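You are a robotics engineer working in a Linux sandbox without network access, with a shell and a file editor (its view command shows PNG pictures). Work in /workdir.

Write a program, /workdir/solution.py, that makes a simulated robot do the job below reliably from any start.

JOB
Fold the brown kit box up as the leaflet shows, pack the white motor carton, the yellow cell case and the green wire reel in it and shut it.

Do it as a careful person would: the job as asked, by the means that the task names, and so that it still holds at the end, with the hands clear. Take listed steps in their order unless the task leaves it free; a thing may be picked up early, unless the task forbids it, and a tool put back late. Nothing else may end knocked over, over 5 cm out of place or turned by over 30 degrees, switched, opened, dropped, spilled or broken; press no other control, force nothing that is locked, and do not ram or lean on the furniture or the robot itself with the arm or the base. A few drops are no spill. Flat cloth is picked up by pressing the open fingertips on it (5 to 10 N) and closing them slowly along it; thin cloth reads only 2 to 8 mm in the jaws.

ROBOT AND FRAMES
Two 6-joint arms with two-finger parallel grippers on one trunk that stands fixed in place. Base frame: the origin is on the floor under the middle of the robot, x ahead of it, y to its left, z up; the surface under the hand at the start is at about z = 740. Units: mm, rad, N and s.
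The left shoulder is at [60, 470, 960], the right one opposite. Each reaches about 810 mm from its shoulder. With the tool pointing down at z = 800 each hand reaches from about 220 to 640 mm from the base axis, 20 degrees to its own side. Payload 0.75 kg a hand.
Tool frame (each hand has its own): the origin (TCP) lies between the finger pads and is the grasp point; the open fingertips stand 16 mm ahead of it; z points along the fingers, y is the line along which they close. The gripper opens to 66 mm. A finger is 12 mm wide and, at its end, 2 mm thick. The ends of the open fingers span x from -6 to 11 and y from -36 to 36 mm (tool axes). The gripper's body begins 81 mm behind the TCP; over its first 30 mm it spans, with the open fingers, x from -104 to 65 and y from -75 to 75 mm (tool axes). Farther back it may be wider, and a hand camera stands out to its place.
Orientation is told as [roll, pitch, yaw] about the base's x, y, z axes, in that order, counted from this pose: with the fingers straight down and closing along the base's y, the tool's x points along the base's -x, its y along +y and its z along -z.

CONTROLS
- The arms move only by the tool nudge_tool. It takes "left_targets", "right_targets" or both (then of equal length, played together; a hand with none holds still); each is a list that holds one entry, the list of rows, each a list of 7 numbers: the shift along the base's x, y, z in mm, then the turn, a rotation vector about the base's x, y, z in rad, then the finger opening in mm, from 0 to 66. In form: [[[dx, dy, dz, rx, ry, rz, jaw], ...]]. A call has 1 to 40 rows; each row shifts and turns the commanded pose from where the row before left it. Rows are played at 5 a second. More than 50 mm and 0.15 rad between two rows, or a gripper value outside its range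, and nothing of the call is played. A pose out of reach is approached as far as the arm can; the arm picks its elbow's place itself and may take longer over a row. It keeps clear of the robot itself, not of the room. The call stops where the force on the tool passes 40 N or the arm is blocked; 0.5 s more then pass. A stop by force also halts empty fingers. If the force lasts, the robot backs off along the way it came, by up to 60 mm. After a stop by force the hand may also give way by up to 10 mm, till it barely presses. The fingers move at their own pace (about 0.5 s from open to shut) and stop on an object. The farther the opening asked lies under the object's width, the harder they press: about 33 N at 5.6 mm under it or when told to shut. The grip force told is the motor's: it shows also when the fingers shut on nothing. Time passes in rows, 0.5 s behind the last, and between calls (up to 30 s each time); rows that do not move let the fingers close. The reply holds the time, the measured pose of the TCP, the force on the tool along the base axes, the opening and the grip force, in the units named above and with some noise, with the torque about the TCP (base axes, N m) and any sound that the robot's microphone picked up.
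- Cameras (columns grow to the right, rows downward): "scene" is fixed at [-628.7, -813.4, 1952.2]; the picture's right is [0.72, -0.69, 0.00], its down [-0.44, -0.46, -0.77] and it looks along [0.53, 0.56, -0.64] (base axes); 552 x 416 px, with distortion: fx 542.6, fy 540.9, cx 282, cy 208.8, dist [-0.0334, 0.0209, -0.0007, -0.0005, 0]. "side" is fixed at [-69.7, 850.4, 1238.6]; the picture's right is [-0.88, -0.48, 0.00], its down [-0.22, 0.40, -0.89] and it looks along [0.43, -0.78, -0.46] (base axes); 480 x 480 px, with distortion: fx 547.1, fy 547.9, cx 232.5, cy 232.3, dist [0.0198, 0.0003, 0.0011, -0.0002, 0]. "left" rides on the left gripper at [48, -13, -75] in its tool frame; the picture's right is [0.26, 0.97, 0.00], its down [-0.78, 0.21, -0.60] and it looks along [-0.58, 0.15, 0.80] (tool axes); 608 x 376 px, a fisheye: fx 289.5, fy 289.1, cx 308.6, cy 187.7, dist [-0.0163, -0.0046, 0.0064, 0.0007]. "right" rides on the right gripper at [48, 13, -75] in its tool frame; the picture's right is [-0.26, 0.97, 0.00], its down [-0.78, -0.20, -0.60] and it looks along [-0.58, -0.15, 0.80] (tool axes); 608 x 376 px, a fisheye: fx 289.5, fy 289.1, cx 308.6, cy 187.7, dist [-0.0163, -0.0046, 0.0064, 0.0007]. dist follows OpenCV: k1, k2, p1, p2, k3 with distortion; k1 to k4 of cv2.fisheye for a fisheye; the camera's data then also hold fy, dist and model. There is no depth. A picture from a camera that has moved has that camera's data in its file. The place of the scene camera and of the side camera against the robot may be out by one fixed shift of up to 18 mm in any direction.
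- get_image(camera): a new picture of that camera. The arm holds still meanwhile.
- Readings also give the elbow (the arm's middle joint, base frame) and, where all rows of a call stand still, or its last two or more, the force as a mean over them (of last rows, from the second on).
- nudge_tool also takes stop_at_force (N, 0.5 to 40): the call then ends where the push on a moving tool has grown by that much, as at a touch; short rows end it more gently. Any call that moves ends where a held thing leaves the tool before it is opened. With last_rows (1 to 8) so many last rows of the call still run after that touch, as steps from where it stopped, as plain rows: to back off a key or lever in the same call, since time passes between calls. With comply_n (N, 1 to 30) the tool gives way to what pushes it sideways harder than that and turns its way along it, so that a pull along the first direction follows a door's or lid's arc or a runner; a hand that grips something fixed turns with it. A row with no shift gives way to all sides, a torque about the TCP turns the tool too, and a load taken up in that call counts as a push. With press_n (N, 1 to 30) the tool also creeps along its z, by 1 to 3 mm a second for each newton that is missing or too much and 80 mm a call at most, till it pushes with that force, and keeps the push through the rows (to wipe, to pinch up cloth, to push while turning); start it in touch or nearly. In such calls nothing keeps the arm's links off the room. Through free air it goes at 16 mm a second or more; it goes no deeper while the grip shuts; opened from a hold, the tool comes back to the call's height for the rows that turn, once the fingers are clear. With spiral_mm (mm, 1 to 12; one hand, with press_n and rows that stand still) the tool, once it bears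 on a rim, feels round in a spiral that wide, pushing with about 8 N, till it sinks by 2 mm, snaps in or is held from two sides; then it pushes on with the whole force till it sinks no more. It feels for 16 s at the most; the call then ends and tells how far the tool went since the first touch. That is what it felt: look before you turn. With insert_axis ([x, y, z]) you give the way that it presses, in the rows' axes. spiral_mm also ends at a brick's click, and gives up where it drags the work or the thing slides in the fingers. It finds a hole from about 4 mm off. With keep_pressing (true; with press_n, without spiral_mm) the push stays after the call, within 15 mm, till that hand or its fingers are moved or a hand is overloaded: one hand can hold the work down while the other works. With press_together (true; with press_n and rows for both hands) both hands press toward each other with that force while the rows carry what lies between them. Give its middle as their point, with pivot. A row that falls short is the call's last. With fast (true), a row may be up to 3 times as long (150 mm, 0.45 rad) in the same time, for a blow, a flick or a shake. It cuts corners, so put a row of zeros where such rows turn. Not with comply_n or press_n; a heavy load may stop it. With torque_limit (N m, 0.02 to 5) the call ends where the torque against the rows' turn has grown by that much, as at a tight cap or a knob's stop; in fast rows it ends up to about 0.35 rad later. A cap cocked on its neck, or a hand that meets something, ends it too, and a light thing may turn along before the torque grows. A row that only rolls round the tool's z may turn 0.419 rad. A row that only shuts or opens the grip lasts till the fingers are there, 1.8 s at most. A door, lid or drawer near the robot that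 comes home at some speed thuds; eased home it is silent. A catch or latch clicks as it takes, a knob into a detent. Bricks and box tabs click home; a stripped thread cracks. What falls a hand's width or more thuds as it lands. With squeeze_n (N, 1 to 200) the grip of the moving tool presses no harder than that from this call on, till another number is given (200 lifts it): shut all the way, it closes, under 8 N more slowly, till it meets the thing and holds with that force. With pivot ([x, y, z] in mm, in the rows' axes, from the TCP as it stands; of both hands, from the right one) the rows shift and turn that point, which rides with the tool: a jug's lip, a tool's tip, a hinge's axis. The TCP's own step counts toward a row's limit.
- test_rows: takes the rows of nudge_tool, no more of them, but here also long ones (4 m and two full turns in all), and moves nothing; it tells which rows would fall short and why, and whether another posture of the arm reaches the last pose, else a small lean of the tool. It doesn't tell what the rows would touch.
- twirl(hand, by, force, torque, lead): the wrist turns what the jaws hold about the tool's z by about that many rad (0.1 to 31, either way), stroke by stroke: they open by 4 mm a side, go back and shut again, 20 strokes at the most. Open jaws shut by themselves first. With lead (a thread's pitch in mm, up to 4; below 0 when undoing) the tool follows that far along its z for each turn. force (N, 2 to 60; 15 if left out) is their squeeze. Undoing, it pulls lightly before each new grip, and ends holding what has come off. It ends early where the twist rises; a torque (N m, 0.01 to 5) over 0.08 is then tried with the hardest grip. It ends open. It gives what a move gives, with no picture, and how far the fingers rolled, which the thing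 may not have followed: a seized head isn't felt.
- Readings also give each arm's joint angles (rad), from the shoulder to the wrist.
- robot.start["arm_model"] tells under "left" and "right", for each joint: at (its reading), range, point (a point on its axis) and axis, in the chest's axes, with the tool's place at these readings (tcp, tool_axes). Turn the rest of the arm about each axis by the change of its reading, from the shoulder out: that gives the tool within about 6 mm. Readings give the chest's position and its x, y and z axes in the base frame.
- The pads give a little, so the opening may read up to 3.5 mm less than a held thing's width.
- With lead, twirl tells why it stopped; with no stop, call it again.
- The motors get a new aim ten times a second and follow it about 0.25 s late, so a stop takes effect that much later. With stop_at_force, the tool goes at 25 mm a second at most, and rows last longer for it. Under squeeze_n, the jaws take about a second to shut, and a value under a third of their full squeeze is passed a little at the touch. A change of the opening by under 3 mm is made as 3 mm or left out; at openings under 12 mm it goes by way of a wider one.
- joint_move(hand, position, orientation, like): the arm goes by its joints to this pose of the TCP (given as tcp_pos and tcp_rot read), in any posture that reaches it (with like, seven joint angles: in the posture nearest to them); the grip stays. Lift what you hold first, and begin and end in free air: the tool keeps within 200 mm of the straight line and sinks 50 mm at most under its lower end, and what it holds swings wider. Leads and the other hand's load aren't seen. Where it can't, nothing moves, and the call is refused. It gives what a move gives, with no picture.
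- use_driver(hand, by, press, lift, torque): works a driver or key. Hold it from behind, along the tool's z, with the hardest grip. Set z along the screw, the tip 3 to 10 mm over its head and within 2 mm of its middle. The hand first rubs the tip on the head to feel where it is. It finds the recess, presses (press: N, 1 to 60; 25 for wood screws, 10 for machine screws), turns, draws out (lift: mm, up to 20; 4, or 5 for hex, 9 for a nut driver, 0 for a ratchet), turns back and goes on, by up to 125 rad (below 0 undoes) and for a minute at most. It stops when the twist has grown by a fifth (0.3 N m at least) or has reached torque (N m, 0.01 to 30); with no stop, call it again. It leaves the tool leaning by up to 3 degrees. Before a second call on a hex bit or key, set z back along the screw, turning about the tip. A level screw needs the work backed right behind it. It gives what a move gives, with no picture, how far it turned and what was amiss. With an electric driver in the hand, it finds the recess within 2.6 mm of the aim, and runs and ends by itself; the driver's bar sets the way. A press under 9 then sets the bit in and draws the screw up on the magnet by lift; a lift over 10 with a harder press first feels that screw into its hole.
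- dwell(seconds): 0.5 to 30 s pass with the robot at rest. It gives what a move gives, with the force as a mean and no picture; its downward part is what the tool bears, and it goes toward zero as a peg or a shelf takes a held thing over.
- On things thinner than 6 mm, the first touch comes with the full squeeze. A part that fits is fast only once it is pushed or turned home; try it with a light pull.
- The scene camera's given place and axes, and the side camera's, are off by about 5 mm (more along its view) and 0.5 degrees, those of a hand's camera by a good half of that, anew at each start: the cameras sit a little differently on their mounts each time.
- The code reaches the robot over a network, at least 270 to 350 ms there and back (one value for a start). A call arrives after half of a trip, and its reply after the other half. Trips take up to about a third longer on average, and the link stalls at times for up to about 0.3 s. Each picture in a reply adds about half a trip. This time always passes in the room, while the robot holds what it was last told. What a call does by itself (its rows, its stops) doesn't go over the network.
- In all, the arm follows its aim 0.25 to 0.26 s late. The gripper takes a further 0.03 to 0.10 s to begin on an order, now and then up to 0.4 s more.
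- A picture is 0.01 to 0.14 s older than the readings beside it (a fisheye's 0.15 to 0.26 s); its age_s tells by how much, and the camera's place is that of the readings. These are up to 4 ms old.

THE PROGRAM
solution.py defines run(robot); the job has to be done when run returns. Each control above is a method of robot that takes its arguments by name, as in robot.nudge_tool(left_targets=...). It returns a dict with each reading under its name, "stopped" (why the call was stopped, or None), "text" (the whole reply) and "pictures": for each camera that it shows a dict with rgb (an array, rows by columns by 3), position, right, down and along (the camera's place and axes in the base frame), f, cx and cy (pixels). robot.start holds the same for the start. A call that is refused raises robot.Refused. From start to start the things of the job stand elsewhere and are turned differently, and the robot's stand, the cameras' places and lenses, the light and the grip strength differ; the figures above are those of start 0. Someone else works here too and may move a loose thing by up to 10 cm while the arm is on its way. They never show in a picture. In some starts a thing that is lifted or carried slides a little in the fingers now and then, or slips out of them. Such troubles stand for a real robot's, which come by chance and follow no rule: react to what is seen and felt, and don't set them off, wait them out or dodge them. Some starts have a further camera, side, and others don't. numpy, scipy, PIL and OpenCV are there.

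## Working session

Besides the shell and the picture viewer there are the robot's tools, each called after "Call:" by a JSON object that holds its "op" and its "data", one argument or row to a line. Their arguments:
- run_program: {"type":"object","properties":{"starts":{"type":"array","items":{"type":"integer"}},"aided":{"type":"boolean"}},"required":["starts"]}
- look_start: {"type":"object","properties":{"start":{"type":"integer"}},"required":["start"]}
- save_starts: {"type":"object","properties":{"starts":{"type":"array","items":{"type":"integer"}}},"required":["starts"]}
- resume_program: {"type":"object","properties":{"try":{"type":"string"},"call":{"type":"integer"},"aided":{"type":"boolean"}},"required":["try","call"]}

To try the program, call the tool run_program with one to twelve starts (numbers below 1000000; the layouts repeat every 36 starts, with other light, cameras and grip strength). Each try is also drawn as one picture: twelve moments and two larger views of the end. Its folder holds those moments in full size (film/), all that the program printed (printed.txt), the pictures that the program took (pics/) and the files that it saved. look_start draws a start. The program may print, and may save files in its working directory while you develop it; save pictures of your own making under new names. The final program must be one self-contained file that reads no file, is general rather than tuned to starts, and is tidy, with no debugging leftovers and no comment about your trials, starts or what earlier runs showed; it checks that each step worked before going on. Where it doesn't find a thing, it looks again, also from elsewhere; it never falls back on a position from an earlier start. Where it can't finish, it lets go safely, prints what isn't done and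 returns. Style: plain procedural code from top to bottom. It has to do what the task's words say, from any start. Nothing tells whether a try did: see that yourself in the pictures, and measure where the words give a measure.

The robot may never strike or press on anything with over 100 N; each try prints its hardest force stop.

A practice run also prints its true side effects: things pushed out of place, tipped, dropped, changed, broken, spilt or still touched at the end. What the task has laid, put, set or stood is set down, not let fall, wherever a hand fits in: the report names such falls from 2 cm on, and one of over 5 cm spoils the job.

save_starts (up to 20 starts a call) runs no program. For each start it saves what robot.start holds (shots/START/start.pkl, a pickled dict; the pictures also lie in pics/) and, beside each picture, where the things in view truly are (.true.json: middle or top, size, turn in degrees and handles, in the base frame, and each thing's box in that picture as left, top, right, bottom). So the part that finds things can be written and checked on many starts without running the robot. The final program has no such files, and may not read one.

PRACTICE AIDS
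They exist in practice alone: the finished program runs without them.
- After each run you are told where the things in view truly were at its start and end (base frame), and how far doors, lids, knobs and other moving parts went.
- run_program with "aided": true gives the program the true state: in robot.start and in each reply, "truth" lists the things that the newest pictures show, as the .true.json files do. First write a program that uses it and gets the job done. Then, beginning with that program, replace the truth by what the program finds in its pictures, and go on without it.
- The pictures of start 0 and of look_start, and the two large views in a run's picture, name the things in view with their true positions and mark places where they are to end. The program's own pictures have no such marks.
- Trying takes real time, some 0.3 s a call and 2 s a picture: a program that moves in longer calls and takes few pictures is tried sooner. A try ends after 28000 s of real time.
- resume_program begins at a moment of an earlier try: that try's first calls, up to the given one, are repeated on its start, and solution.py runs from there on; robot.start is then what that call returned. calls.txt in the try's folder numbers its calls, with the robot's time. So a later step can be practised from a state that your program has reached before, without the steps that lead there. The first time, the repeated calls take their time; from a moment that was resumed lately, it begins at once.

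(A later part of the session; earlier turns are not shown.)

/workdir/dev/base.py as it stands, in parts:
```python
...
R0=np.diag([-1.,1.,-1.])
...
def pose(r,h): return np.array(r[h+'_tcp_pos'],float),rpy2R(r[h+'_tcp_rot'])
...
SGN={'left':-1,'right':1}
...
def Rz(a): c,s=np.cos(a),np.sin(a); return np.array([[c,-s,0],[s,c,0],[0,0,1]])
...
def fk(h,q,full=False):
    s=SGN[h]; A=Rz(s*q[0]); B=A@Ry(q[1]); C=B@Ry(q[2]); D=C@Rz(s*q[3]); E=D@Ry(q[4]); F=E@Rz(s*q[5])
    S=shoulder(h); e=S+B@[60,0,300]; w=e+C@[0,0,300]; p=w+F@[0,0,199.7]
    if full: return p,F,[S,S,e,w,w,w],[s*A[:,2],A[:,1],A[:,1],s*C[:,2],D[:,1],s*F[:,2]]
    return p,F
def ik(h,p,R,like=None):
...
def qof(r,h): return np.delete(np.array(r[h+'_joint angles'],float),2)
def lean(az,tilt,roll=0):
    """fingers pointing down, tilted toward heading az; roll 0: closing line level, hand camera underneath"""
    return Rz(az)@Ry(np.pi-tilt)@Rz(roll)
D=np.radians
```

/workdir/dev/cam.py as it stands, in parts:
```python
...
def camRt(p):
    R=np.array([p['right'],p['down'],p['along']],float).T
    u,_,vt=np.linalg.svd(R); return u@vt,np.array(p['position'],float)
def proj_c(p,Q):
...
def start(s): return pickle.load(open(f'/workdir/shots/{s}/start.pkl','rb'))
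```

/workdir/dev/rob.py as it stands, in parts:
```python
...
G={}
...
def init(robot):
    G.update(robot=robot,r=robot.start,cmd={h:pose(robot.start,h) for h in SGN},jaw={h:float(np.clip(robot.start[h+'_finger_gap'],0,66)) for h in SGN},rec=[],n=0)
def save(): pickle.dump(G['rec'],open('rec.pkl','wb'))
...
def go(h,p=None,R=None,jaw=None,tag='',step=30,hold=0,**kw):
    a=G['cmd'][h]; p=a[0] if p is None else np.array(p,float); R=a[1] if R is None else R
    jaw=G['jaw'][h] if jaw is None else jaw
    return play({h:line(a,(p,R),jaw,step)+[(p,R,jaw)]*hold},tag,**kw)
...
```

View /workdir/m.png

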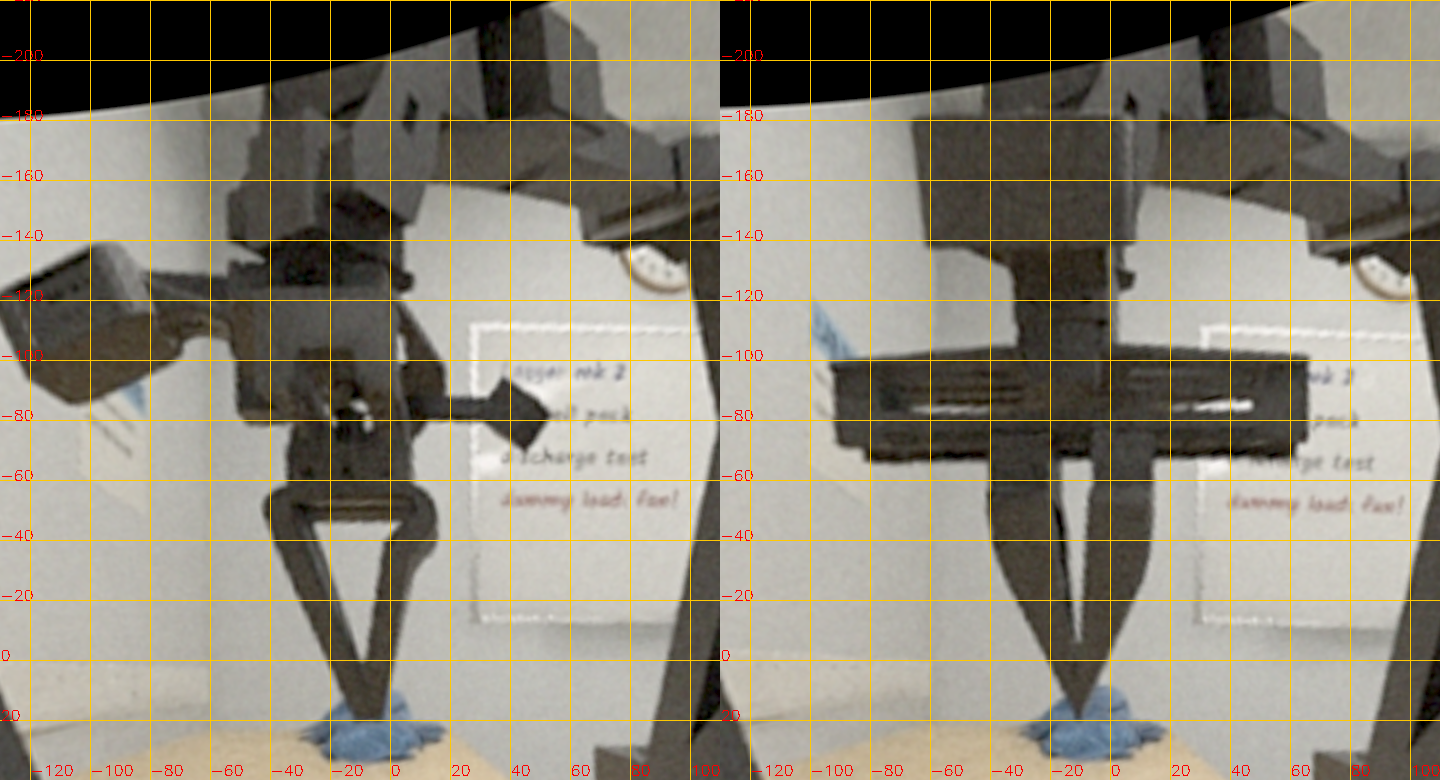

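```bash
cd /workdir/runs/007_start14; cat > /workdir/dev/flatfit.py <<'E'
from base import *; from cam import *
from scipy.optimize import least_squares
from scipy.ndimage import gaussian_filter1d, map_coordinates
CRE=[((86.5,-85),(86.5,85)),((-86.5,-85),(-86.5,85)),((-80,91.5),(80,91.5)),((-80,-91.5),(80,-91.5)),((-80,140.6),(80,140.6)),((-75,313.5),(75,313.5)),
     ((82,150),(82,305)),((-82,150),(-82,305)),((92,88),(132,88)),((-92,88),(-132,88)),((92,-88),(132,-88)),((-92,-88),(-132,-88)),((-80,-144),(80,-144))]
def samples(segs,ds=8):
    P=[];N=[]
    for a,b in segs:
        a=np.array(a,float);b=np.array(b,float);L=np.linalg.norm(b-a);n=max(1,int(L/ds)); t=(b-a)/L
        for i in range(n): P.append(a+(b-a)*(i+.5)/n); N.append([t[1],-t[0]])
    return np.array(P),np.array(N)
def look(p,R,t,P):  # R,t camera pose in box frame
    return proj_c(p,(P-t)@R)
def rect(p,R,t,k=2,z=3):
    X,Y=np.meshgrid(np.arange(-160,160,1/k),np.arange(-215,375,1/k),indexing='ij')
    Q=(np.stack([X,Y,0*X+z],-1)-t)@R
    uv=proj_c(p,Q).astype(np.float32)
    return cv2.remap(p['rgb'],uv[...,0],uv[...,1],cv2.INTER_CUBIC)
def fit_crease(p,R,t,ranges=(22,12,7,5)):
    g=np.log(p['rgb'].astype(float).sum(2)+10); P,N=samples(CRE); T=N[:,::-1]*[1,-1]
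    dark=cv2.dilate((p['rgb'][...,0]<np.percentile(p['rgb'][...,0],80)*0.4).astype(np.uint8),np.ones((5,5)))
    for W in ranges:
        s=np.arange(-W-8,W+8.1,.5); a=np.linspace(-5,5,7)
        Q=P[:,None,None]+s[None,:,None,None]*N[:,None,None]+a[None,None,:,None]*T[:,None,None]
        uv=look(p,R,t,np.concatenate([Q,np.full(Q.shape[:-1]+(1,),3.)],-1))
        v=map_coordinates(g,[uv[...,1],uv[...,0]],order=1,cval=np.nan).mean(2); d=map_coordinates(dark,[uv[...,1],uv[...,0]],order=0,cval=1).max(2)
        r=gaussian_filter1d(np.nan_to_num(v),4,axis=1,order=2)*16
        bad=cv2.dilate((d>0).astype(np.uint8),np.ones((1,25)))>0; r[bad]=0; r[:,np.abs(s)>W]=0
        j=r.argmax(1); w=r.max(1); ok=(w>0.008)&(bad[:,np.abs(s)<=W].mean(1)<.3)
        M=P+s[j][:,None]*N; uv=look(p,R,t,np.c_[M,np.full(len(M),3.)])[ok]
        ray=(np.c_[M,np.full(len(M),3.)]-t)[ok]@R; dist=np.linalg.norm(ray,axis=1)
        def f(x):
            R2=Rot.from_rotvec(x[:3]).as_matrix()@R; t2=t+x[3:]; dr=ray@R2.T; H=t2+dr*((3-t2[2])/dr[:,2:3])
            return np.r_[((H[:,:2]-P[ok])*N[ok]).sum(1)/(dist/200)/np.maximum(1,dist/t[2]/1.5),x[:3]/.2,x[3:]/40]
        o=least_squares(f,np.zeros(6),loss='cauchy',f_scale=W/6,x_scale=[.01]*3+[2]*3); x=o.x
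        R=Rot.from_rotvec(x[:3]).as_matrix()@R; t=t+x[3:]
    e=np.abs(o.fun[:-6]); return R,t,ok.sum(),(e<1).sum()
E
cat > /tmp/a.py <<'E'
import sys; sys.path.insert(0,'/workdir/dev')
from flatfit import *
Rs=[x for x in pickle.load(open('rec.pkl','rb')) if x['kind']=='pic']
B=Rz(D(173.4)); c=np.array([398,-18,740.]); out=[]
for i,x in enumerate(Rs[:24]):
    p=x['pic']; R,t=camRt(p); R=B.T@R; t=B.T@(t-c)
    R2,t2,n,m=fit_crease(p,R,t)
    tp,tR=pose(x['r'],x['cam']); tl=camRt(p)[0].T@(tp+16*tR[:,2]-camRt(p)[1])
    print(i,x['cam'][0],n,m,'rot',np.degrees(B@Rot.from_matrix(R2@R.T).as_rotvec()).round(1),'cam',(B@(t2-t)).round(1),'tip',(B@(t2+R2@tl-t-R@tl)).round(1))
    x['fit']=(R2,t2)
pickle.dump(Rs,open('/tmp/fit.pkl','wb'))
E
python3 /tmp/a.py
```

```text
0 l 100 92 rot [-0.   1.9 -2.2] cam [ 8.8 13.5 -5.9] tip [ 6.1 11.7 -7.5]
1 l 95 84 rot [-0.2  1.9 -2. ] cam [ 6.4 13.  -4.9] tip [ 3.8 11.  -6.5]
2 l 72 72 rot [-1.3  2.6 -1.7] cam [  7.    8.2 -16.2] tip [  2.    5.  -17.1]
3 l 71 59 rot [-6.3  1.3 -1.3] cam [  6.8  22.2 -10.2] tip [ 4.  14.1 -5.3]
4 l 77 69 rot [ 1.6  0.6 -1.7] cam [ 6.2  4.8 -3.2] tip [ 3.6  4.8 -5.7]
5 l 56 52 rot [ 0.6  0.4 -2.5] cam [ 5.5  6.1 -9.5] tip [  4.2   3.7 -10.1]
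6 l 49 39 rot [-2.8 -2.4 -2.8] cam [-12.4  17.1  -4.3] tip [-6.9 11.1 -4.5]
7 l 55 49 rot [ 1.9  0.3 -1.6] cam [ 7.   1.9 -2.9] tip [ 4.5  3.9 -5.6]
8 l 127 119 rot [ 1.4  1.  -1.5] cam [ 5.2 -1.3 -5.1] tip [ 2.7  2.  -5.1]
9 l 58 45 rot [ -9.1  10.6 -15.5] cam [ 82.3  54.6 -10.8] tip [ 67.4  23.7 -23.2]
10 l 58 51 rot [ 0.7  1.4 -2.5] cam [ 7.4  3.1 -2.2] tip [ 2.5  3.7 -3.4]
11 l 108 106 rot [ 0.5  2.1 -2.7] cam [15.   2.6 -5.9] tip [ 9.3  3.1 -6.5]
12 r 134 125 rot [-3.1  0.2 -4. ] cam [ 3.4  2.9 -2.5] tip [ 2.  -5.3 -1.8]
13 r 105 74 rot [ 0.5 -0.3 -3.3] cam [  2.7 -14.  -11.6] tip [  2.2 -15.9 -11.5]
14 r 89 80 rot [-2.7  1.7 -3.2] cam [ 7.1 -2.1  3.5] tip [ 5.5 -8.7  1.2]
15 r 64 53 rot [-2.1  2.  -3.3] cam [ 2.1 -1.   1.3] tip [ 2.8 -7.  -2.7]
16 r 51 48 rot [-2.4  2.1 -3.3] cam [0.1 0.4 0.5] tip [ 1.5 -5.5 -4.2]
17 r 59 49 rot [-1.5  3.1 -3.1] cam [ 3.9  1.4 -0.9] tip [ 0.6 -4.4 -5. ]
18 r 51 48 rot [-2.5  0.5 -2.8] cam [1.5 5.6 0. ] tip [-0.9  0.3  1.3]
19 r 37 35 rot [-1.1  1.9 -2.9] cam [ 2.5 -4.9 -1. ] tip [ 4.4 -6.8 -3. ]
20 r 86 85 rot [-3.4  2.  -2.4] cam [12.7  0.7  6.2] tip [10.7 -3.2  5.8]
21 r 122 97 rot [-1.2 -0.8 -3.9] cam [ 3.6 -0.6 -2.3] tip [ 3.5 -7.3 -0.8]
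22 r 51 51 rot [-2.   2.4 -2.5] cam [ 2.9 -4.1  1.3] tip [ 3.2 -7.1 -1.8]
23 r 73 58 rot [-2.9 -0.  -3.9] cam [ 0.5 -2.9  4.2] tip [ 3.7 -8.5  1.8]
```

```bash
cd /workdir; cat > /tmp/a.py <<'E'
import sys; sys.path.insert(0,'/workdir/dev')
from flatfit import *
Rs=pickle.load(open('/tmp/fit.pkl','rb'))
acc=0;ws=0;k=3
for i in (0,1,4,7,8,10,11,12,14,16,17,20,22):
    x=Rs[i]; R,t=x['fit']; p=dict(x['pic']); im=rect(p,R,t,k).astype(np.float32)
    dark=cv2.morphologyEx((p['rgb'][...,0]<75).astype(np.uint8),cv2.MORPH_OPEN,np.ones((5,5))); p['rgb']=1-cv2.dilate(dark,np.ones((9,9))); p['rgb'][:3]=0;p['rgb'][-3:]=0;p['rgb'][:,:3]=0;p['rgb'][:,-3:]=0
    m=rect(p,R,t,k).astype(np.float32)
    X,Y=np.meshgrid(np.arange(-160,160,1/k),np.arange(-215,375,1/k),indexing='ij'); d=np.sqrt((X-t[0])**2+(Y-t[1])**2+t[2]**2)
    w=m*(t[2]/d**2*300)**4
    g=cv2.GaussianBlur(im.mean(2)*m,(0,0),60)/(cv2.GaussianBlur(m,(0,0),60)+1e-6)
    acc=acc+im/(g[...,None]+1e-3)*w[...,None]; ws=ws+w
im=acc/(ws[...,None]+1e-12); mu=im[400:560,600:800].mean((0,1)); im=np.clip((im/mu-1)*420+128,0,255).astype(np.uint8)[:,:,::-1].copy()
for xx in range(-150,160,10):
  for yy in range(-210,375,10):
    cv2.circle(im,((yy+215)*k,(xx+160)*k),2 if xx%50==0 and yy%50==0 else 0,(0,0,255),-1)
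for xx in range(-150,160,50): cv2.putText(im,str(xx),(0,(xx+160)*k),0,.5,(0,0,255),1)
for yy in range(-200,375,50): cv2.putText(im,str(yy),((yy+215)*k,12),0,.5,(0,0,255),1)
cv2.imwrite('/workdir/m.png',im)
E
python3 /tmp/a.py
```

```text
(no output)
```

View /workdir/m.png

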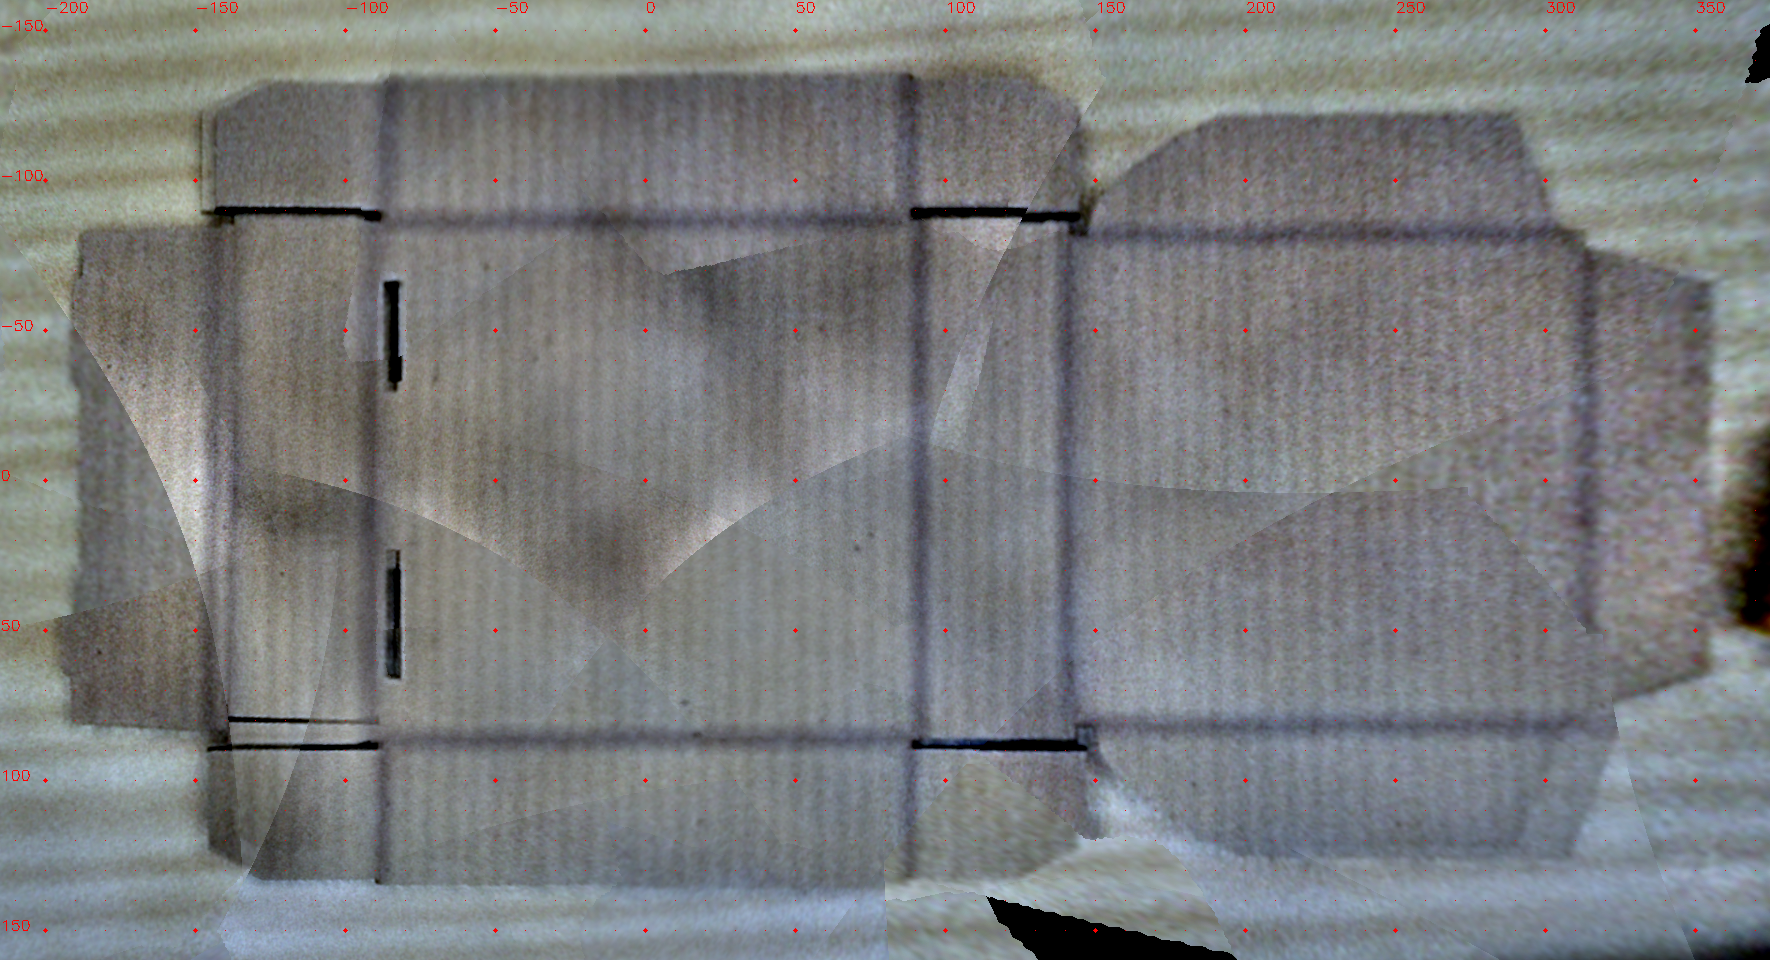

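```bash
cd /workdir/runs/007_start14; cat >> /workdir/dev/base.py <<'E'
def jac(h,q):
    p,R,P,A=fk(h,q,True)
    return np.array([np.r_[np.cross(a,(p-o)/1000),a] for o,a in zip(P,A)]).T
E
cat > /tmp/a.py <<'E'
import sys; sys.path.insert(0,'/workdir/dev')
from base import *
Rs=[x for x in pickle.load(open('rec.pkl','rb')) if x['kind']=='move']
np.set_printoptions(precision=2)
for h in SGN:
  prev=None
  for x in Rs:
    r=x['r']; q=qof(r,h); qc=ik(h,*x['cmd'][h],like=q); qm=ik(h,*pose(r,h),like=q)
    tau=jac(h,q).T@np.r_[r[h+'_force'],r[h+'_torque']]
    if prev is not None and np.abs(qc-prev).max()>1e-3: print(h[0],'dir',''.join('+' if d>.02 else '-' if d<-.02 else '0' for d in qc-prev),'e mrad',(1000*(qm-qc)).round(0),'tau',tau.round(2),'q',q[1:5].round(1))
    prev=qc
E
python3 /tmp/a.py
```

```text
l dir 0+-0-+ e mrad [ -0. -18.  26.  -2. -10.  -2.] tau [-0.22  1.19  3.45 -0.05  2.5  -0.03] q [ 0.6  1.1 -0.   1.5]
l dir +-+0-+ e mrad [-1. 21. 10. -1. -5. -1.] tau [ 0.18 -0.3  -3.02  0.   -2.12 -0.04] q [ 0.6  1.3 -0.   1.2]
l dir --+0-- e mrad [-5. 24. 10. 17. -3. -9.] tau [ 0.03 -0.54 -3.59 -0.01 -2.27  0.02] q [0.6 1.5 0.  1.1]
l dir +0+--+ e mrad [ -6.  10.   7.  30.   4. -32.] tau [-0.03 -0.29 -2.14 -0.1  -1.07 -0.07] q [ 0.6  1.7 -0.   0.5]
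l dir 0+-+-- e mrad [ -6. -14.  23.  40.   3. -39.] tau [-0.64 -0.13  2.25 -0.19  1.36 -0.07] q [0.7 1.5 0.1 0.4]
l dir --++++ e mrad [  3.  29.  16.   2. -15.   1.] tau [-0.31  1.33 -0.91  0.05 -0.87  0.07] q [0.7 1.5 0.1 0.5]
l dir 0+--++ e mrad [ 11.  -7.  12. -28.   3.  23.] tau [ 0.34  0.89  3.23  0.01  1.98 -0.05] q [0.7 1.3 0.  0.9]
l dir +-+--- e mrad [ -7.  28. -19.  78.  44. -81.] tau [ 0.22  0.38 -2.16  0.01 -1.04 -0.03] q [0.4 1.9 0.  0.3]
l dir ---++- e mrad [  2.  39. -24.   7.  58.  -4.] tau [0.19 2.   1.35 0.09 0.12 0.05] q [0.4 1.8 0.  0.7]
l dir ++--++ e mrad [  3. -18.  21.  -9.  -6.   3.] tau [-0.78  0.26  2.77  0.16  1.57 -0.02] q [ 0.4  1.8 -0.4  0.8]
l dir -+-+0- e mrad [ -6.  -5.   4.  23.  27. -23.] tau [ 0.94  0.19  1.62  0.01  1.14 -0.04] q [0.5 1.5 0.4 0.9]
l dir ++--++ e mrad [ -9.  -9.   9.  24.  12. -18.] tau [-0.3   0.88  3.1  -0.13  1.94 -0.  ] q [0.7 1.3 0.  1.1]
l dir --+0++ e mrad [ 8. 11. -5.  5. -4. -3.] tau [ 0.18  0.02 -2.37  0.14 -1.73 -0.  ] q [-0.   2.   0.   1.2]
l dir --+0+- e mrad [ 5. -0. -2.  6.  2.  2.] tau [ 0.14 -0.2  -2.27  0.11 -1.51  0.01] q [-0.2  2.   0.   1.4]
l dir ++-0-- e mrad [-12.  -9.   3.  20.  19. -12.] tau [ 0.08  0.9   3.24 -0.1   2.1  -0.01] q [0.5 1.3 0.  1.3]
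l dir --++-- e mrad [ -4.  28. -15. -24.  27.  24.] tau [-0.83  0.44 -2.16  0.49 -1.35 -0.03] q [0.4 1.9 1.2 0.8]
r dir ++-0++ e mrad [ -4. -12.  16.   1. -12.  -2.] tau [-0.51  1.45  3.75 -0.13  2.5   0.03] q [0.6 1.1 0.  1.5]
r dir +-+0-+ e mrad [-0. 25.  2. -5.  1.  7.] tau [-0.46 -0.51 -3.28 -0.15 -2.2  -0.  ] q [ 0.6  1.3 -0.   1.2]
r dir --+0-- e mrad [ -6.  27.   3.  16.   6. -14.] tau [ 0.09  0.06 -2.57 -0.   -1.77 -0.01] q [0.6 1.5 0.  1.1]
r dir +0+--+ e mrad [-12.   9.  10.  43.   0. -49.] tau [-0.41 -0.17 -1.88 -0.05 -0.91  0.04] q [ 0.6  1.7 -0.   0.5]
r dir 0+-+-- e mrad [-10. -16.  24.  61.   7. -63.] tau [ 0.39  0.15  2.54  0.01  1.57 -0.01] q [0.7 1.5 0.1 0.4]
r dir --++++ e mrad [  1.  29.  14.   4. -16.  -7.] tau [-0.06  1.32 -1.88  0.06 -1.34  0.01] q [0.7 1.5 0.2 0.5]
r dir 0+--++ e mrad [ 12. -12.  23. -31.  -7.  25.] tau [-0.14  1.36  3.55 -0.13  2.   -0.04] q [0.6 1.3 0.  0.9]
r dir +-+--- e mrad [ -13.   26.  -13.  104.   42. -110.] tau [-0.08  0.59 -2.51 -0.04 -1.21 -0.05] q [0.4 1.9 0.1 0.3]
r dir ---++- e mrad [  1.  35. -14.   1.  50.   4.] tau [-0.37  1.97  1.12 -0.11 -0.07  0.01] q [0.4 1.8 0.  0.7]
r dir ++--++ e mrad [  0. -23.  26.  -6. -12.   1.] tau [-0.54  0.19  2.42  0.26  1.3   0.04] q [ 0.4  1.8 -0.4  0.8]
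r dir -+-+0- e mrad [ -8.  -7.   4.  22.  26. -20.] tau [ 0.39  0.56  2.42 -0.23  1.35 -0.02] q [0.5 1.6 0.4 0.9]
r dir ++--++ e mrad [-12.  -5.  -1.  24.  18. -19.] tau [-0.56  0.63  2.87 -0.19  1.84  0.01] q [0.8 1.3 0.  1.1]
r dir --+0++ e mrad [ 4.  8. -5.  5.  2. -7.] tau [ 0.01 -0.09 -2.27  0.02 -1.69 -0.02] q [-0.   2.   0.   1.2]
r dir ++-0++ e mrad [ -0. -22.  28.   5. -18.  -2.] tau [-0.16  0.96  3.41 -0.01  2.09 -0.  ] q [0.5 1.3 0.  1.3]
r dir 00000- e mrad [-6. -0. -9. 21. 23. -7.] tau [0.02 0.49 2.44 0.01 1.58 0.03] q [0.6 1.3 0.  1.3]
```

```bash
cd /workdir; cat > solution.py <<'E'
import sys; sys.path.insert(0,'/workdir/dev')
from rob import *
def run(robot):
    init(robot)
    go('left',[300,330,1000],R0)
    h='right'
    p=np.array([380.,-60,800]); R=lean(D(52),D(10))
    go(h,p,R,0,hold=2)
    for i in range(3): go(h,tag='still',hold=4)
    e=np.array([np.cos(D(52)),np.sin(D(52)),0]); t=np.array([-e[1],e[0],0]); z=np.array([0,0,1.])
    for name,d in (('rad',e),('tan',t),('z',z)):
        for k in [3,6,9,12,15,18,21,18,15,12,9,6,3,0,-3,-6,-9,-6,-3,0]:
            go(h,p+d*k,tag=f'{name}{k}')
    for zz in [780,770,766,763,760,757,754,751,748,745,742,739,736,739,742,745,748,751,754,757,760,765,770,780]:
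        go(h,[380,-60,zz],tag=f'down{zz}')
    go(h,[380,-60,730],tag='touch',stop_at_force=4); go(h,tag='after',hold=2); go(h,[380,-60,790],tag='up')
    go(h,[380,-60,765],tag='near'); go(h,tag='press',hold=10,press_n=10); go(h,tag='after',hold=2);  go(h,G['cmd'][h][0]+[0,0,30],tag='up')
    save()
E
python3 dev/mock.py 14
```

```text
ok 96 calls 27.999999999999947
```

Call:
{"op": "run_program", "data": {
  "starts": [14]
}}

```text
start 14: the program ran to its end; ended at 108 s after 96 calls; force stops 0; side effects: none; picture: runs/008_start14/film.png
truly, at the start (base frame, mm): brown kit box middle [398.0, -18.0, 741.0], turned 173.0 degrees; white motor carton middle [512.0, 276.0, 755.0], turned -154.0 degrees; brown kit box inside top [398.0, -20.0, 743.0], turned 173.0 degrees; yellow cell case middle [334.0, -409.0, 751.0], turned -22.0 degrees; green wire reel middle [361.0, 366.0, 754.0], turned 20.0 degrees; brown kit box back wall middle [385.0, -133.0, 741.0], turned to -0.0 degrees (shut 90.0, open 0.0); brown kit box right back ear middle [274.0, -120.0, 741.0], turned to 0.0 degrees (shut 90.0, open 0.0); brown kit box right front ear middle [301.0, 111.0, 741.0], turned to -0.0 degrees (shut 90.0, open 0.0); brown kit box inner wall middle [418.0, 153.0, 741.0], turned to 0.0 degrees (shut 90.0, open 0.0); brown kit box wall top middle [415.0, 125.0, 741.0], turned to -0.0 degrees (shut 90.0, open 0.0); brown kit box front wall middle [411.0, 98.0, 741.0], turned to -0.0 degrees (shut 90.0, open 0.0); brown kit box lid middle [372.0, -244.0, 741.0], turned to 0.0 degrees (shut 90.0, open 0.0); brown kit box right lid wing middle [271.0, -235.0, 741.0], turned to 0.0 degrees (shut 90.0, open 0.0); brown kit box right side middle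 [288.0, -5.0, 741.0], turned to 0.0 degrees (shut 90.0, open 0.0); brown kit box left back ear middle [495.0, -146.0, 741.0], turned to 0.0 degrees (shut 90.0, open 0.0); brown kit box left lid wing middle [472.0, -259.0, 741.0], turned to 0.0 degrees (shut 90.0, open 0.0)
truly, at the end (base frame, mm): brown kit box middle [395.0, -21.0, 741.0], turned 174.0 degrees; white motor carton middle [512.0, 276.0, 755.0], turned -154.0 degrees; brown kit box inside top [395.0, -23.0, 743.0], turned 174.0 degrees; yellow cell case middle [334.0, -409.0, 751.0], turned -22.0 degrees; green wire reel middle [361.0, 366.0, 754.0], turned 20.0 degrees; brown kit box back wall middle [382.0, -137.0, 742.0], turned to 0.0 degrees (shut 90.0, open 0.0); brown kit box right side middle [284.0, -9.0, 742.0], turned to 0.1 degrees (shut 90.0, open 0.0); brown kit box right back ear middle [272.0, -124.0, 742.0], turned to 0.1 degrees (shut 90.0, open 0.0); brown kit box left side middle [505.0, -33.0, 742.0], turned to 0.1 degrees (shut 90.0, open 0.0); brown kit box left back ear middle [492.0, -148.0, 742.0], turned to 0.1 degrees (shut 90.0, open 0.0); brown kit box front wall middle [408.0, 94.0, 742.0], turned to 0.1 degrees (shut 90.0, open 0.0); brown kit box lid middle [370.0, -247.0, 742.0], turned to -0.0 degrees (shut 90.0, open 0.0); brown kit box wall top middle [411.0, 122.0, 742.0], turned to 0.0 degrees (shut 90.0, open 0.0); brown kit box right front ear middle [297.0, 108.0, 742.0], turned to -0.0 degrees (shut 90.0, open 0.0); brown kit box left front ear middle [518.0, 83.0, 742.0], turned to -0.0 degrees (shut 90.0, open 0.0); brown kit box right lid wing middle [269.0, -239.0, 742.0], turned to 0.0 degrees (shut 90.0, open 0.0)
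truly, parts that move: brown kit box back wall turns from 90 (shut) to 0 (open) degrees: -0 at the start, -0 to 0.1 on the way, 0 at the end; brown kit box right back ear turns from 90 (shut) to 0 (open) degrees: 0 at the start, 0 to 0.1 on the way, 0.1 at the end; brown kit box right front ear turns from 90 (shut) to 0 (open) degrees: -0 at the start, -0 to -0 on the way, -0 at the end; brown kit box inner wall turns from 90 (shut) to 0 (open) degrees: 0 at the start, 0 to 0 on the way, 0 at the end; brown kit box wall top turns from 90 (shut) to 0 (open) degrees: -0 at the start, -0 to -0 on the way, 0 at the end; brown kit box front wall turns from 90 (shut) to 0 (open) degrees: -0 at the start, -0 to 0.2 on the way, 0.1 at the end; brown kit box lid turns from 90 (shut) to 0 (open) degrees: 0 at the start, -0.1 to 0 on the way, -0 at the end; brown kit box right lid wing turns from 90 (shut) to 0 (open) degrees: 0 at the start, 0 to 0 on the way, 0 at the end
```

```bash
cd /workdir/runs/008_start14; cat > /tmp/a.py <<'E'
import sys; sys.path.insert(0,'/workdir/dev')
from base import *
Rs=[x for x in pickle.load(open('rec.pkl','rb')) if x['kind']=='move']
h='right'; B=Rz(D(52)); f=lambda v,n=0:' '.join(f'{a:.{n}f}' for a in v)
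for i,x in enumerate(Rs[1:]):
    r=x['r']; q=qof(r,h); qc=ik(h,*x['cmd'][h],like=q); p,R=pose(r,h)
    if i in(2,3) or (24<i<43 and i%2): continue
    print(x['tag'],'p',f(B.T@(p-[380,-60,800 if i<64 else 759]),1),'e',f(1000*(q-qc)[[0,1,2,4]]),'F',f(B.T@r[h+'_force']),r['stopped'] or '')
E
python3 /tmp/a.py; tail -7 log.txt | cut -c1-300
```

```text
 p -6.0 1.3 4.7 e -2 -23 26 0 F -6 0 2 
still p -5.7 1.1 4.6 e -4 -21 24 0 F -4 1 2 
rad3 p -2.3 0.7 4.2 e -4 -22 28 -6 F -9 0 1 
rad6 p 0.7 0.8 3.2 e -4 -20 26 -7 F -10 1 1 
rad9 p 3.9 0.7 2.9 e -4 -19 26 -6 F -10 1 1 
rad12 p 6.7 0.5 3.2 e -4 -21 28 -7 F -11 0 1 
rad15 p 10.5 0.6 3.3 e -4 -19 26 -8 F -11 -1 1 
rad18 p 12.5 0.6 2.2 e -4 -18 28 -9 F -10 0 1 
rad21 p 16.3 0.6 2.8 e -4 -18 23 -5 F -11 0 1 
rad18 p 15.0 0.6 0.8 e -4 -5 9 2 F 5 1 2 
rad15 p 11.3 0.5 -3.5 e -4 4 5 5 F 7 0 0 
rad12 p 6.8 0.5 -7.7 e -4 13 5 5 F 8 1 -2 
rad9 p 2.3 0.5 -13.0 e -4 22 6 2 F 10 0 -2 
rad6 p -1.6 0.6 -16.1 e -4 29 3 5 F 12 -0 -3 
rad3 p -5.4 0.5 -16.4 e -4 27 8 3 F 11 -0 -4 
rad0 p -8.0 0.8 -15.3 e -4 28 7 4 F 11 -0 -3 
rad-3 p -11.5 0.6 -15.8 e -4 25 9 1 F 11 0 -4 
rad-6 p -15.1 0.5 -15.4 e -4 24 12 1 F 12 -1 -4 
rad-9 p -17.8 0.5 -15.8 e -4 25 10 2 F 11 0 -3 
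rad-6 p -16.5 0.5 -14.3 e -6 15 25 -6 F -3 0 -4 
rad-3 p -12.7 0.3 -10.4 e -6 6 27 -7 F -4 1 -3 
rad0 p -7.3 0.3 -5.0 e -6 -2 24 -7 F -7 1 -0 
tan3 p -7.1 1.3 -4.8 e -10 -2 23 -7 F -3 0 -1 
tan9 p -6.6 7.6 -4.5 e -9 -3 21 -5 F -5 -1 -1 
tan15 p -6.6 13.6 -4.2 e -9 -3 20 -5 F -6 -1 -1 
tan21 p -6.2 19.6 -3.5 e -9 -4 20 -4 F -2 -1 -0 
tan15 p -5.9 15.8 -3.3 e -4 -3 19 -3 F -2 -0 -1 
tan9 p -5.4 10.9 -3.1 e -2 -3 18 -3 F -3 0 -1 
tan3 p -5.2 4.3 -3.2 e -3 -2 18 -3 F 1 1 -1 
tan-3 p -5.7 -1.8 -3.0 e -3 -2 18 -3 F -0 0 1 
tan-9 p -5.6 -7.4 -3.1 e -3 -3 18 -3 F -1 1 -0 
tan-3 p -5.2 -4.6 -3.0 e -10 -2 18 -3 F -0 -1 -0 
tan0 p -5.1 -1.6 -2.9 e -9 -2 18 -3 F -0 -0 -0 
z3 p -5.1 -1.1 -2.9 e -9 3 19 -9 F 1 -1 -1 
z6 p -6.7 -1.0 -3.0 e -9 9 21 -7 F -1 -0 -1 
z9 p -8.3 -0.9 -2.9 e -9 12 20 -6 F -1 -0 -3 
z12 p -9.6 -0.7 -2.7 e -7 17 22 -4 F -3 0 -5 
z15 p -9.7 -0.9 -2.0 e -7 23 21 -6 F -2 -1 -4 
z18 p -10.7 -0.8 -1.1 e -7 26 20 -4 F -1 -1 -6 
z21 p -10.5 -0.4 1.5 e -7 28 20 -6 F -1 -1 -5 
z18 p -10.1 -0.4 2.0 e -7 21 18 3 F 1 -0 -4 
z15 p -8.8 -0.5 2.7 e -7 16 16 3 F 4 0 -2 
z12 p -7.4 -0.4 3.0 e -7 10 15 5 F 4 -1 -2 
z9 p -6.5 -0.6 3.1 e -7 5 13 6 F 2 -0 -0 
z6 p -5.1 -0.5 3.4 e -7 -0 12 6 F -0 -1 0 
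z3 p -3.8 -0.5 3.6 e -7 -6 10 5 F 3 0 1 
z0 p -2.7 -0.2 3.7 e -7 -11 9 6 F 1 -1 2 
z-3 p -1.4 -0.1 3.5 e -7 -17 8 6 F -1 0 3 
z-6 p -0.9 -0.1 1.4 e -7 -19 9 4 F 2 0 3 
z-9 p -1.2 -0.3 -0.8 e -7 -21 11 4 F 2 -1 3 
z-6 p -1.7 -0.2 -1.4 e -7 -16 12 -3 F 0 0 2 
z-3 p -2.5 -0.3 -1.5 e -7 -10 15 -7 F 2 0 0 
z0 p -3.7 -0.2 -2.0 e -7 -4 16 -7 F 1 -0 -1 
down780 p -1.3 -0.3 28.6 e -7 -19 10 7 F -0 0 3 
down770 p -1.2 -0.3 19.8 e -7 -22 11 5 F 1 0 2 
down766 p -1.5 -0.5 14.8 e -7 -22 13 1 F 3 1 2 
down763 p -2.1 -0.4 10.7 e -7 -21 13 2 F 2 -1 2 
down760 p -1.7 -0.2 8.6 e -6 -22 15 2 F 2 -0 4 
down757 p -2.4 -0.3 4.3 e -6 -19 15 1 F 0 0 3 
down754 p -1.9 -0.3 2.9 e -6 -23 16 2 F 0 -1 6 
down751 p -1.8 -0.4 2.7 e -6 -30 16 6 F -4 -0 10 
down748 p -1.1 -0.4 2.7 e -6 -34 17 8 F -7 -0 14 
down745 p 0.1 -0.4 2.8 e -6 -41 17 7 F -8 1 16 
down742 p 0.9 -0.4 2.8 e -6 -47 18 9 F -7 1 19 
down739 p 1.6 -0.4 2.8 e -6 -54 19 11 F -13 -0 23 
down736 p 2.8 -0.5 2.7 e -6 -59 19 12 F -12 -1 24 
down739 p 3.0 -0.4 2.8 e -6 -53 19 4 F -13 0 22 
down742 p 3.1 -0.5 2.9 e -7 -46 18 -2 F -12 1 18 
down745 p 3.1 -0.5 2.9 e -7 -40 15 -5 F -5 0 16 
down748 p 3.1 -0.5 3.0 e -6 -33 15 -11 F -2 0 14 
down751 p 3.1 -0.5 3.1 e -6 -27 14 -15 F 1 0 9 
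down754 p 2.4 -0.4 3.1 e -6 -20 14 -18 F 3 -0 6 
down757 p 0.8 -0.4 3.0 e -6 -15 13 -15 F 2 0 6 
down760 p -0.8 -0.1 2.9 e -6 -9 13 -12 F 2 -0 0 
down765 p -2.2 -0.2 3.1 e -6 1 13 -16 F 9 -0 3 
down770 p -5.9 -0.3 3.0 e -7 10 13 -9 F 8 -0 -2 
down780 p -8.8 0.0 4.4 e -7 25 17 -9 F 8 -0 -5 
touch p -3.0 -0.4 3.0 e -7 -76 22 55 F -3 -1 2 stopped in row 2 (right hand): the force on the tool changed by as much as was asked; the commanded pose now lies on the row's line, as far along as the tool got
after p -5.0 -0.3 3.1 e 0 2 -5 13 F -1 0 0 
up p -8.9 -0.2 13.1 e -1 36 -0 13 F -1 -0 -5 
near p -0.8 -0.5 12.9 e -1 -11 -5 25 F -4 1 3 
press p 4.8 -0.6 2.7 e -1 19 -23 1 F -10 0 14 
after p 5.0 -0.5 2.8 e -1 19 -23 -1 F -9 0 11 
up p -2.8 -0.3 2.9 e -1 76 -20 -21 F 4 0 -5 
90 touch 99.2 r p[378.5 -62.6 762. ] p-c[-1.5 -2.6 32. ] r[0.6 0.7 0.1] F[-1.6 -2.9  1.6] g0.0 stopped in row 2 (right hand): the force on the tool changed by as much as was asked; the commanded pose now lies on the row's line, as far along as the tool got ["stopped in row 2 (right hand): the force 
91 after 100.7 r p[377.2 -64.1 762.1] p-c[-1.3 -1.5  0.1] r[-0.5  0.4  0. ] F[-0.5 -0.5  0.3] g0.0  
92 up 101.7 r p[374.7 -67.1 772.1] p-c[ -5.3  -7.1 -17.9] r[-2.   1.6  0.1] F[-0.6 -1.3 -4.6] g0.0  
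93 near 102.7 r p[379.9 -60.9 771.9] p-c[-0.1 -0.9  6.9] r[-0.3  0.2 -0. ] F[-3. -3.  3.] g0.0  
94 press 105.8 r p[383.4 -56.6 761.7] p-c[ 3.4  3.4 -3.3] r[ 0.3 -0.2 -0.1] F[-6.4 -8.1 13.6] g0.0  
95 after 107.2 r p[383.5 -56.4 761.8] p-c[ 3.5  3.6 -3.2] r[ 0.3 -0.2 -0.1] F[-5.5 -6.6 11.1] g0.0  
96 up 108.2 r p[378.5 -62.4 761.9] p-c[ -1.5  -2.4 -33.1] r[-1.5  1.3  0.1] F[ 2.4  3.1 -4.6] g0.0  
```

```bash
cd /workdir/runs/007_start14; cat > /tmp/a.py <<'E'
import sys; sys.path.insert(0,'/workdir/dev')
from base import *; from cam import *
from scipy.optimize import least_squares
Rs=[x for x in pickle.load(open('rec.pkl','rb')) if x['kind']=='move']
st=start(14)
def grav(h,q):
    p,R,P,A=fk(h,q,True); c=[(P[1]+P[2])/2,(P[2]+P[3])/2,P[3]+R[:,2]*110-R[:,0]*12]; m=[.8,.9,1.1]; first=[1,2,5]
    return np.array([sum(np.cross(c[k]-P[j],[0,0,-9.81*m[k]])@A[j]/1000 for k in range(3) if j<=first[k]) for j in range(6)])
for h in SGN:
  prev=pose(st,h); data=[]; p0,Ra=prev
  for x in Rs:
    c=x['cmd'][h]
    if np.abs(c[0]-prev[0]).max()+np.abs(c[1]-prev[1]).max()<1e-6: continue
    q=qof(x['r'],h); w=Rot.from_matrix(c[1]@prev[1].T).as_rotvec()
    qa=ik(h,c[0]-.15*(c[0]-prev[0]),Rot.from_rotvec(-.15*w).as_matrix()@c[1],like=q); d=ik(h,*c,like=q)-qa
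    data.append((q,c,d)); prev=c
  def f(x,show=False):
    out=[]
    for q,c,d in data:
        qc=ik(h,c[0]+x[:3],c[1]@Rot.from_rotvec(x[3:6]).as_matrix(),like=q); e=(q-qc)*1000; g=grav(h,q)
        res=e-(x[6:12]*g-x[12:18]*np.tanh(d/.006)); out.append(res)
        if show: print(e.round(0),res.round(0),g.round(1))
    return np.r_[np.ravel(out),x[6:12]*.05]
  o=least_squares(f,np.zeros(18),loss='soft_l1',f_scale=3,x_scale='jac'); print(h,o.x[:3],o.x[3:6]*1000,'R0 would be',1000*Rot.from_matrix(Ra.T@R0).as_rotvec(),'\n g',o.x[6:12],'band',o.x[12:])
  if h=='right': f(o.x,True)
E
python3 /tmp/a.py
```

```text
left [-0.6  -0.58  7.95] [ 15.35 -15.46   1.32] R0 would be [10.   -4.99 -2.02] 
 g [ 0.    3.19  0.45 20.62 13.31  4.38] band [ 2.7  21.66  7.28  1.26  2.5   4.27]
right [0.73 0.39 8.91] [-18.13 -15.21   0.8 ] R0 would be [-9.   -7.    0.03] 
 g [ -0.     3.05   1.54  10.86   1.93 -21.62] band [ 2.59 22.38  9.16 -1.53  5.61  3.41]
[ 9. 34. -4. -5.  7. 10.] [ 6. -2. -2. -6.  1.  6.] [ 0.   4.3  4.5  0.1  0.1 -0. ]
[-3. 11.  5.  3.  0. -4.] [ -0.   4. -11.   2.   5.  -0.] [0.  9.8 4.6 0.1 0.1 0. ]
[ -1.  52. -11.  -0.  12.   2.] [ 1. 25. -8. -2.  6.  5.] [ 0.   9.4  4.3  0.1  0.  -0. ]
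[ 2. 48. -2. -5.  5.  5.] [-0. 15.  1. -5. -0.  1.] [ 0.   9.1  4.1 -0.   0.1  0. ]
[-3. 31.  2. -1.  5. -5.] [-1. 23.  4.  1. -2. -1.] [0.  9.2 4.3 0.  0.6 0. ]
[-1.  5. 15.  2.  9. -3.] [-1. -3. -0.  1.  2. -6.] [ 0.   9.9  4.3 -0.   0.7  0. ]
[ 1. 53. -1.  5.  1. -8.] [-2.  2. -8.  3.  5. -4.] [0.  9.7 4.3 0.  0.6 0.1]
[  4.   6.  22.  -2. -12.  -5.] [ 2. -3.  6. -5. -7. -1.] [0.  9.8 4.4 0.1 0.3 0. ]
[ -2.  45.  -2.   7.   4. -11.] [ -1.  -3.   1.   7.  -2. -15.] [ 0.   8.2  3.9 -0.1  0.6 -0. ]
[ 3. 41. 17. -4. -9.  7.] [ 3.  4.  3. -1. -4.  3.] [ 0.   8.   3.8 -0.1  0.2 -0. ]
[ 0.  4. 14.  4. -4. -3.] [ 0.  1. -1. -2.  2.  0.] [0.  8.1 4.  0.4 0.1 0. ]
[ 1.  1. 19. -4. -9. -2.] [-1. -4.  4. -2. -4. -5.] [ 0.   9.1  4.3 -0.4  0.2  0. ]
[-2.  8.  9. -2. -4. -0.] [ 1. -0. -6.  0.  2.  3.] [ 0.  10.   4.1 -0.1  0.1  0. ]
[ 6. 33. -2.  2. -2. -6.] [ 3. -6.  1.  1.  4. -3.] [ 0.   5.5  4.3  0.1  0.1 -0. ]
[ 1.  3. 17.  5. -7. -2.] [ 3. -3.  1.  4. -2.  1.] [0.  9.3 4.5 0.1 0.1 0. ]
[ 5.  7. 10. -3. -3.  6.] [  5. -21.   3.  -2.  -3.   3.] [ 0.   9.4  4.5 -0.1  0.1  0. ]
```

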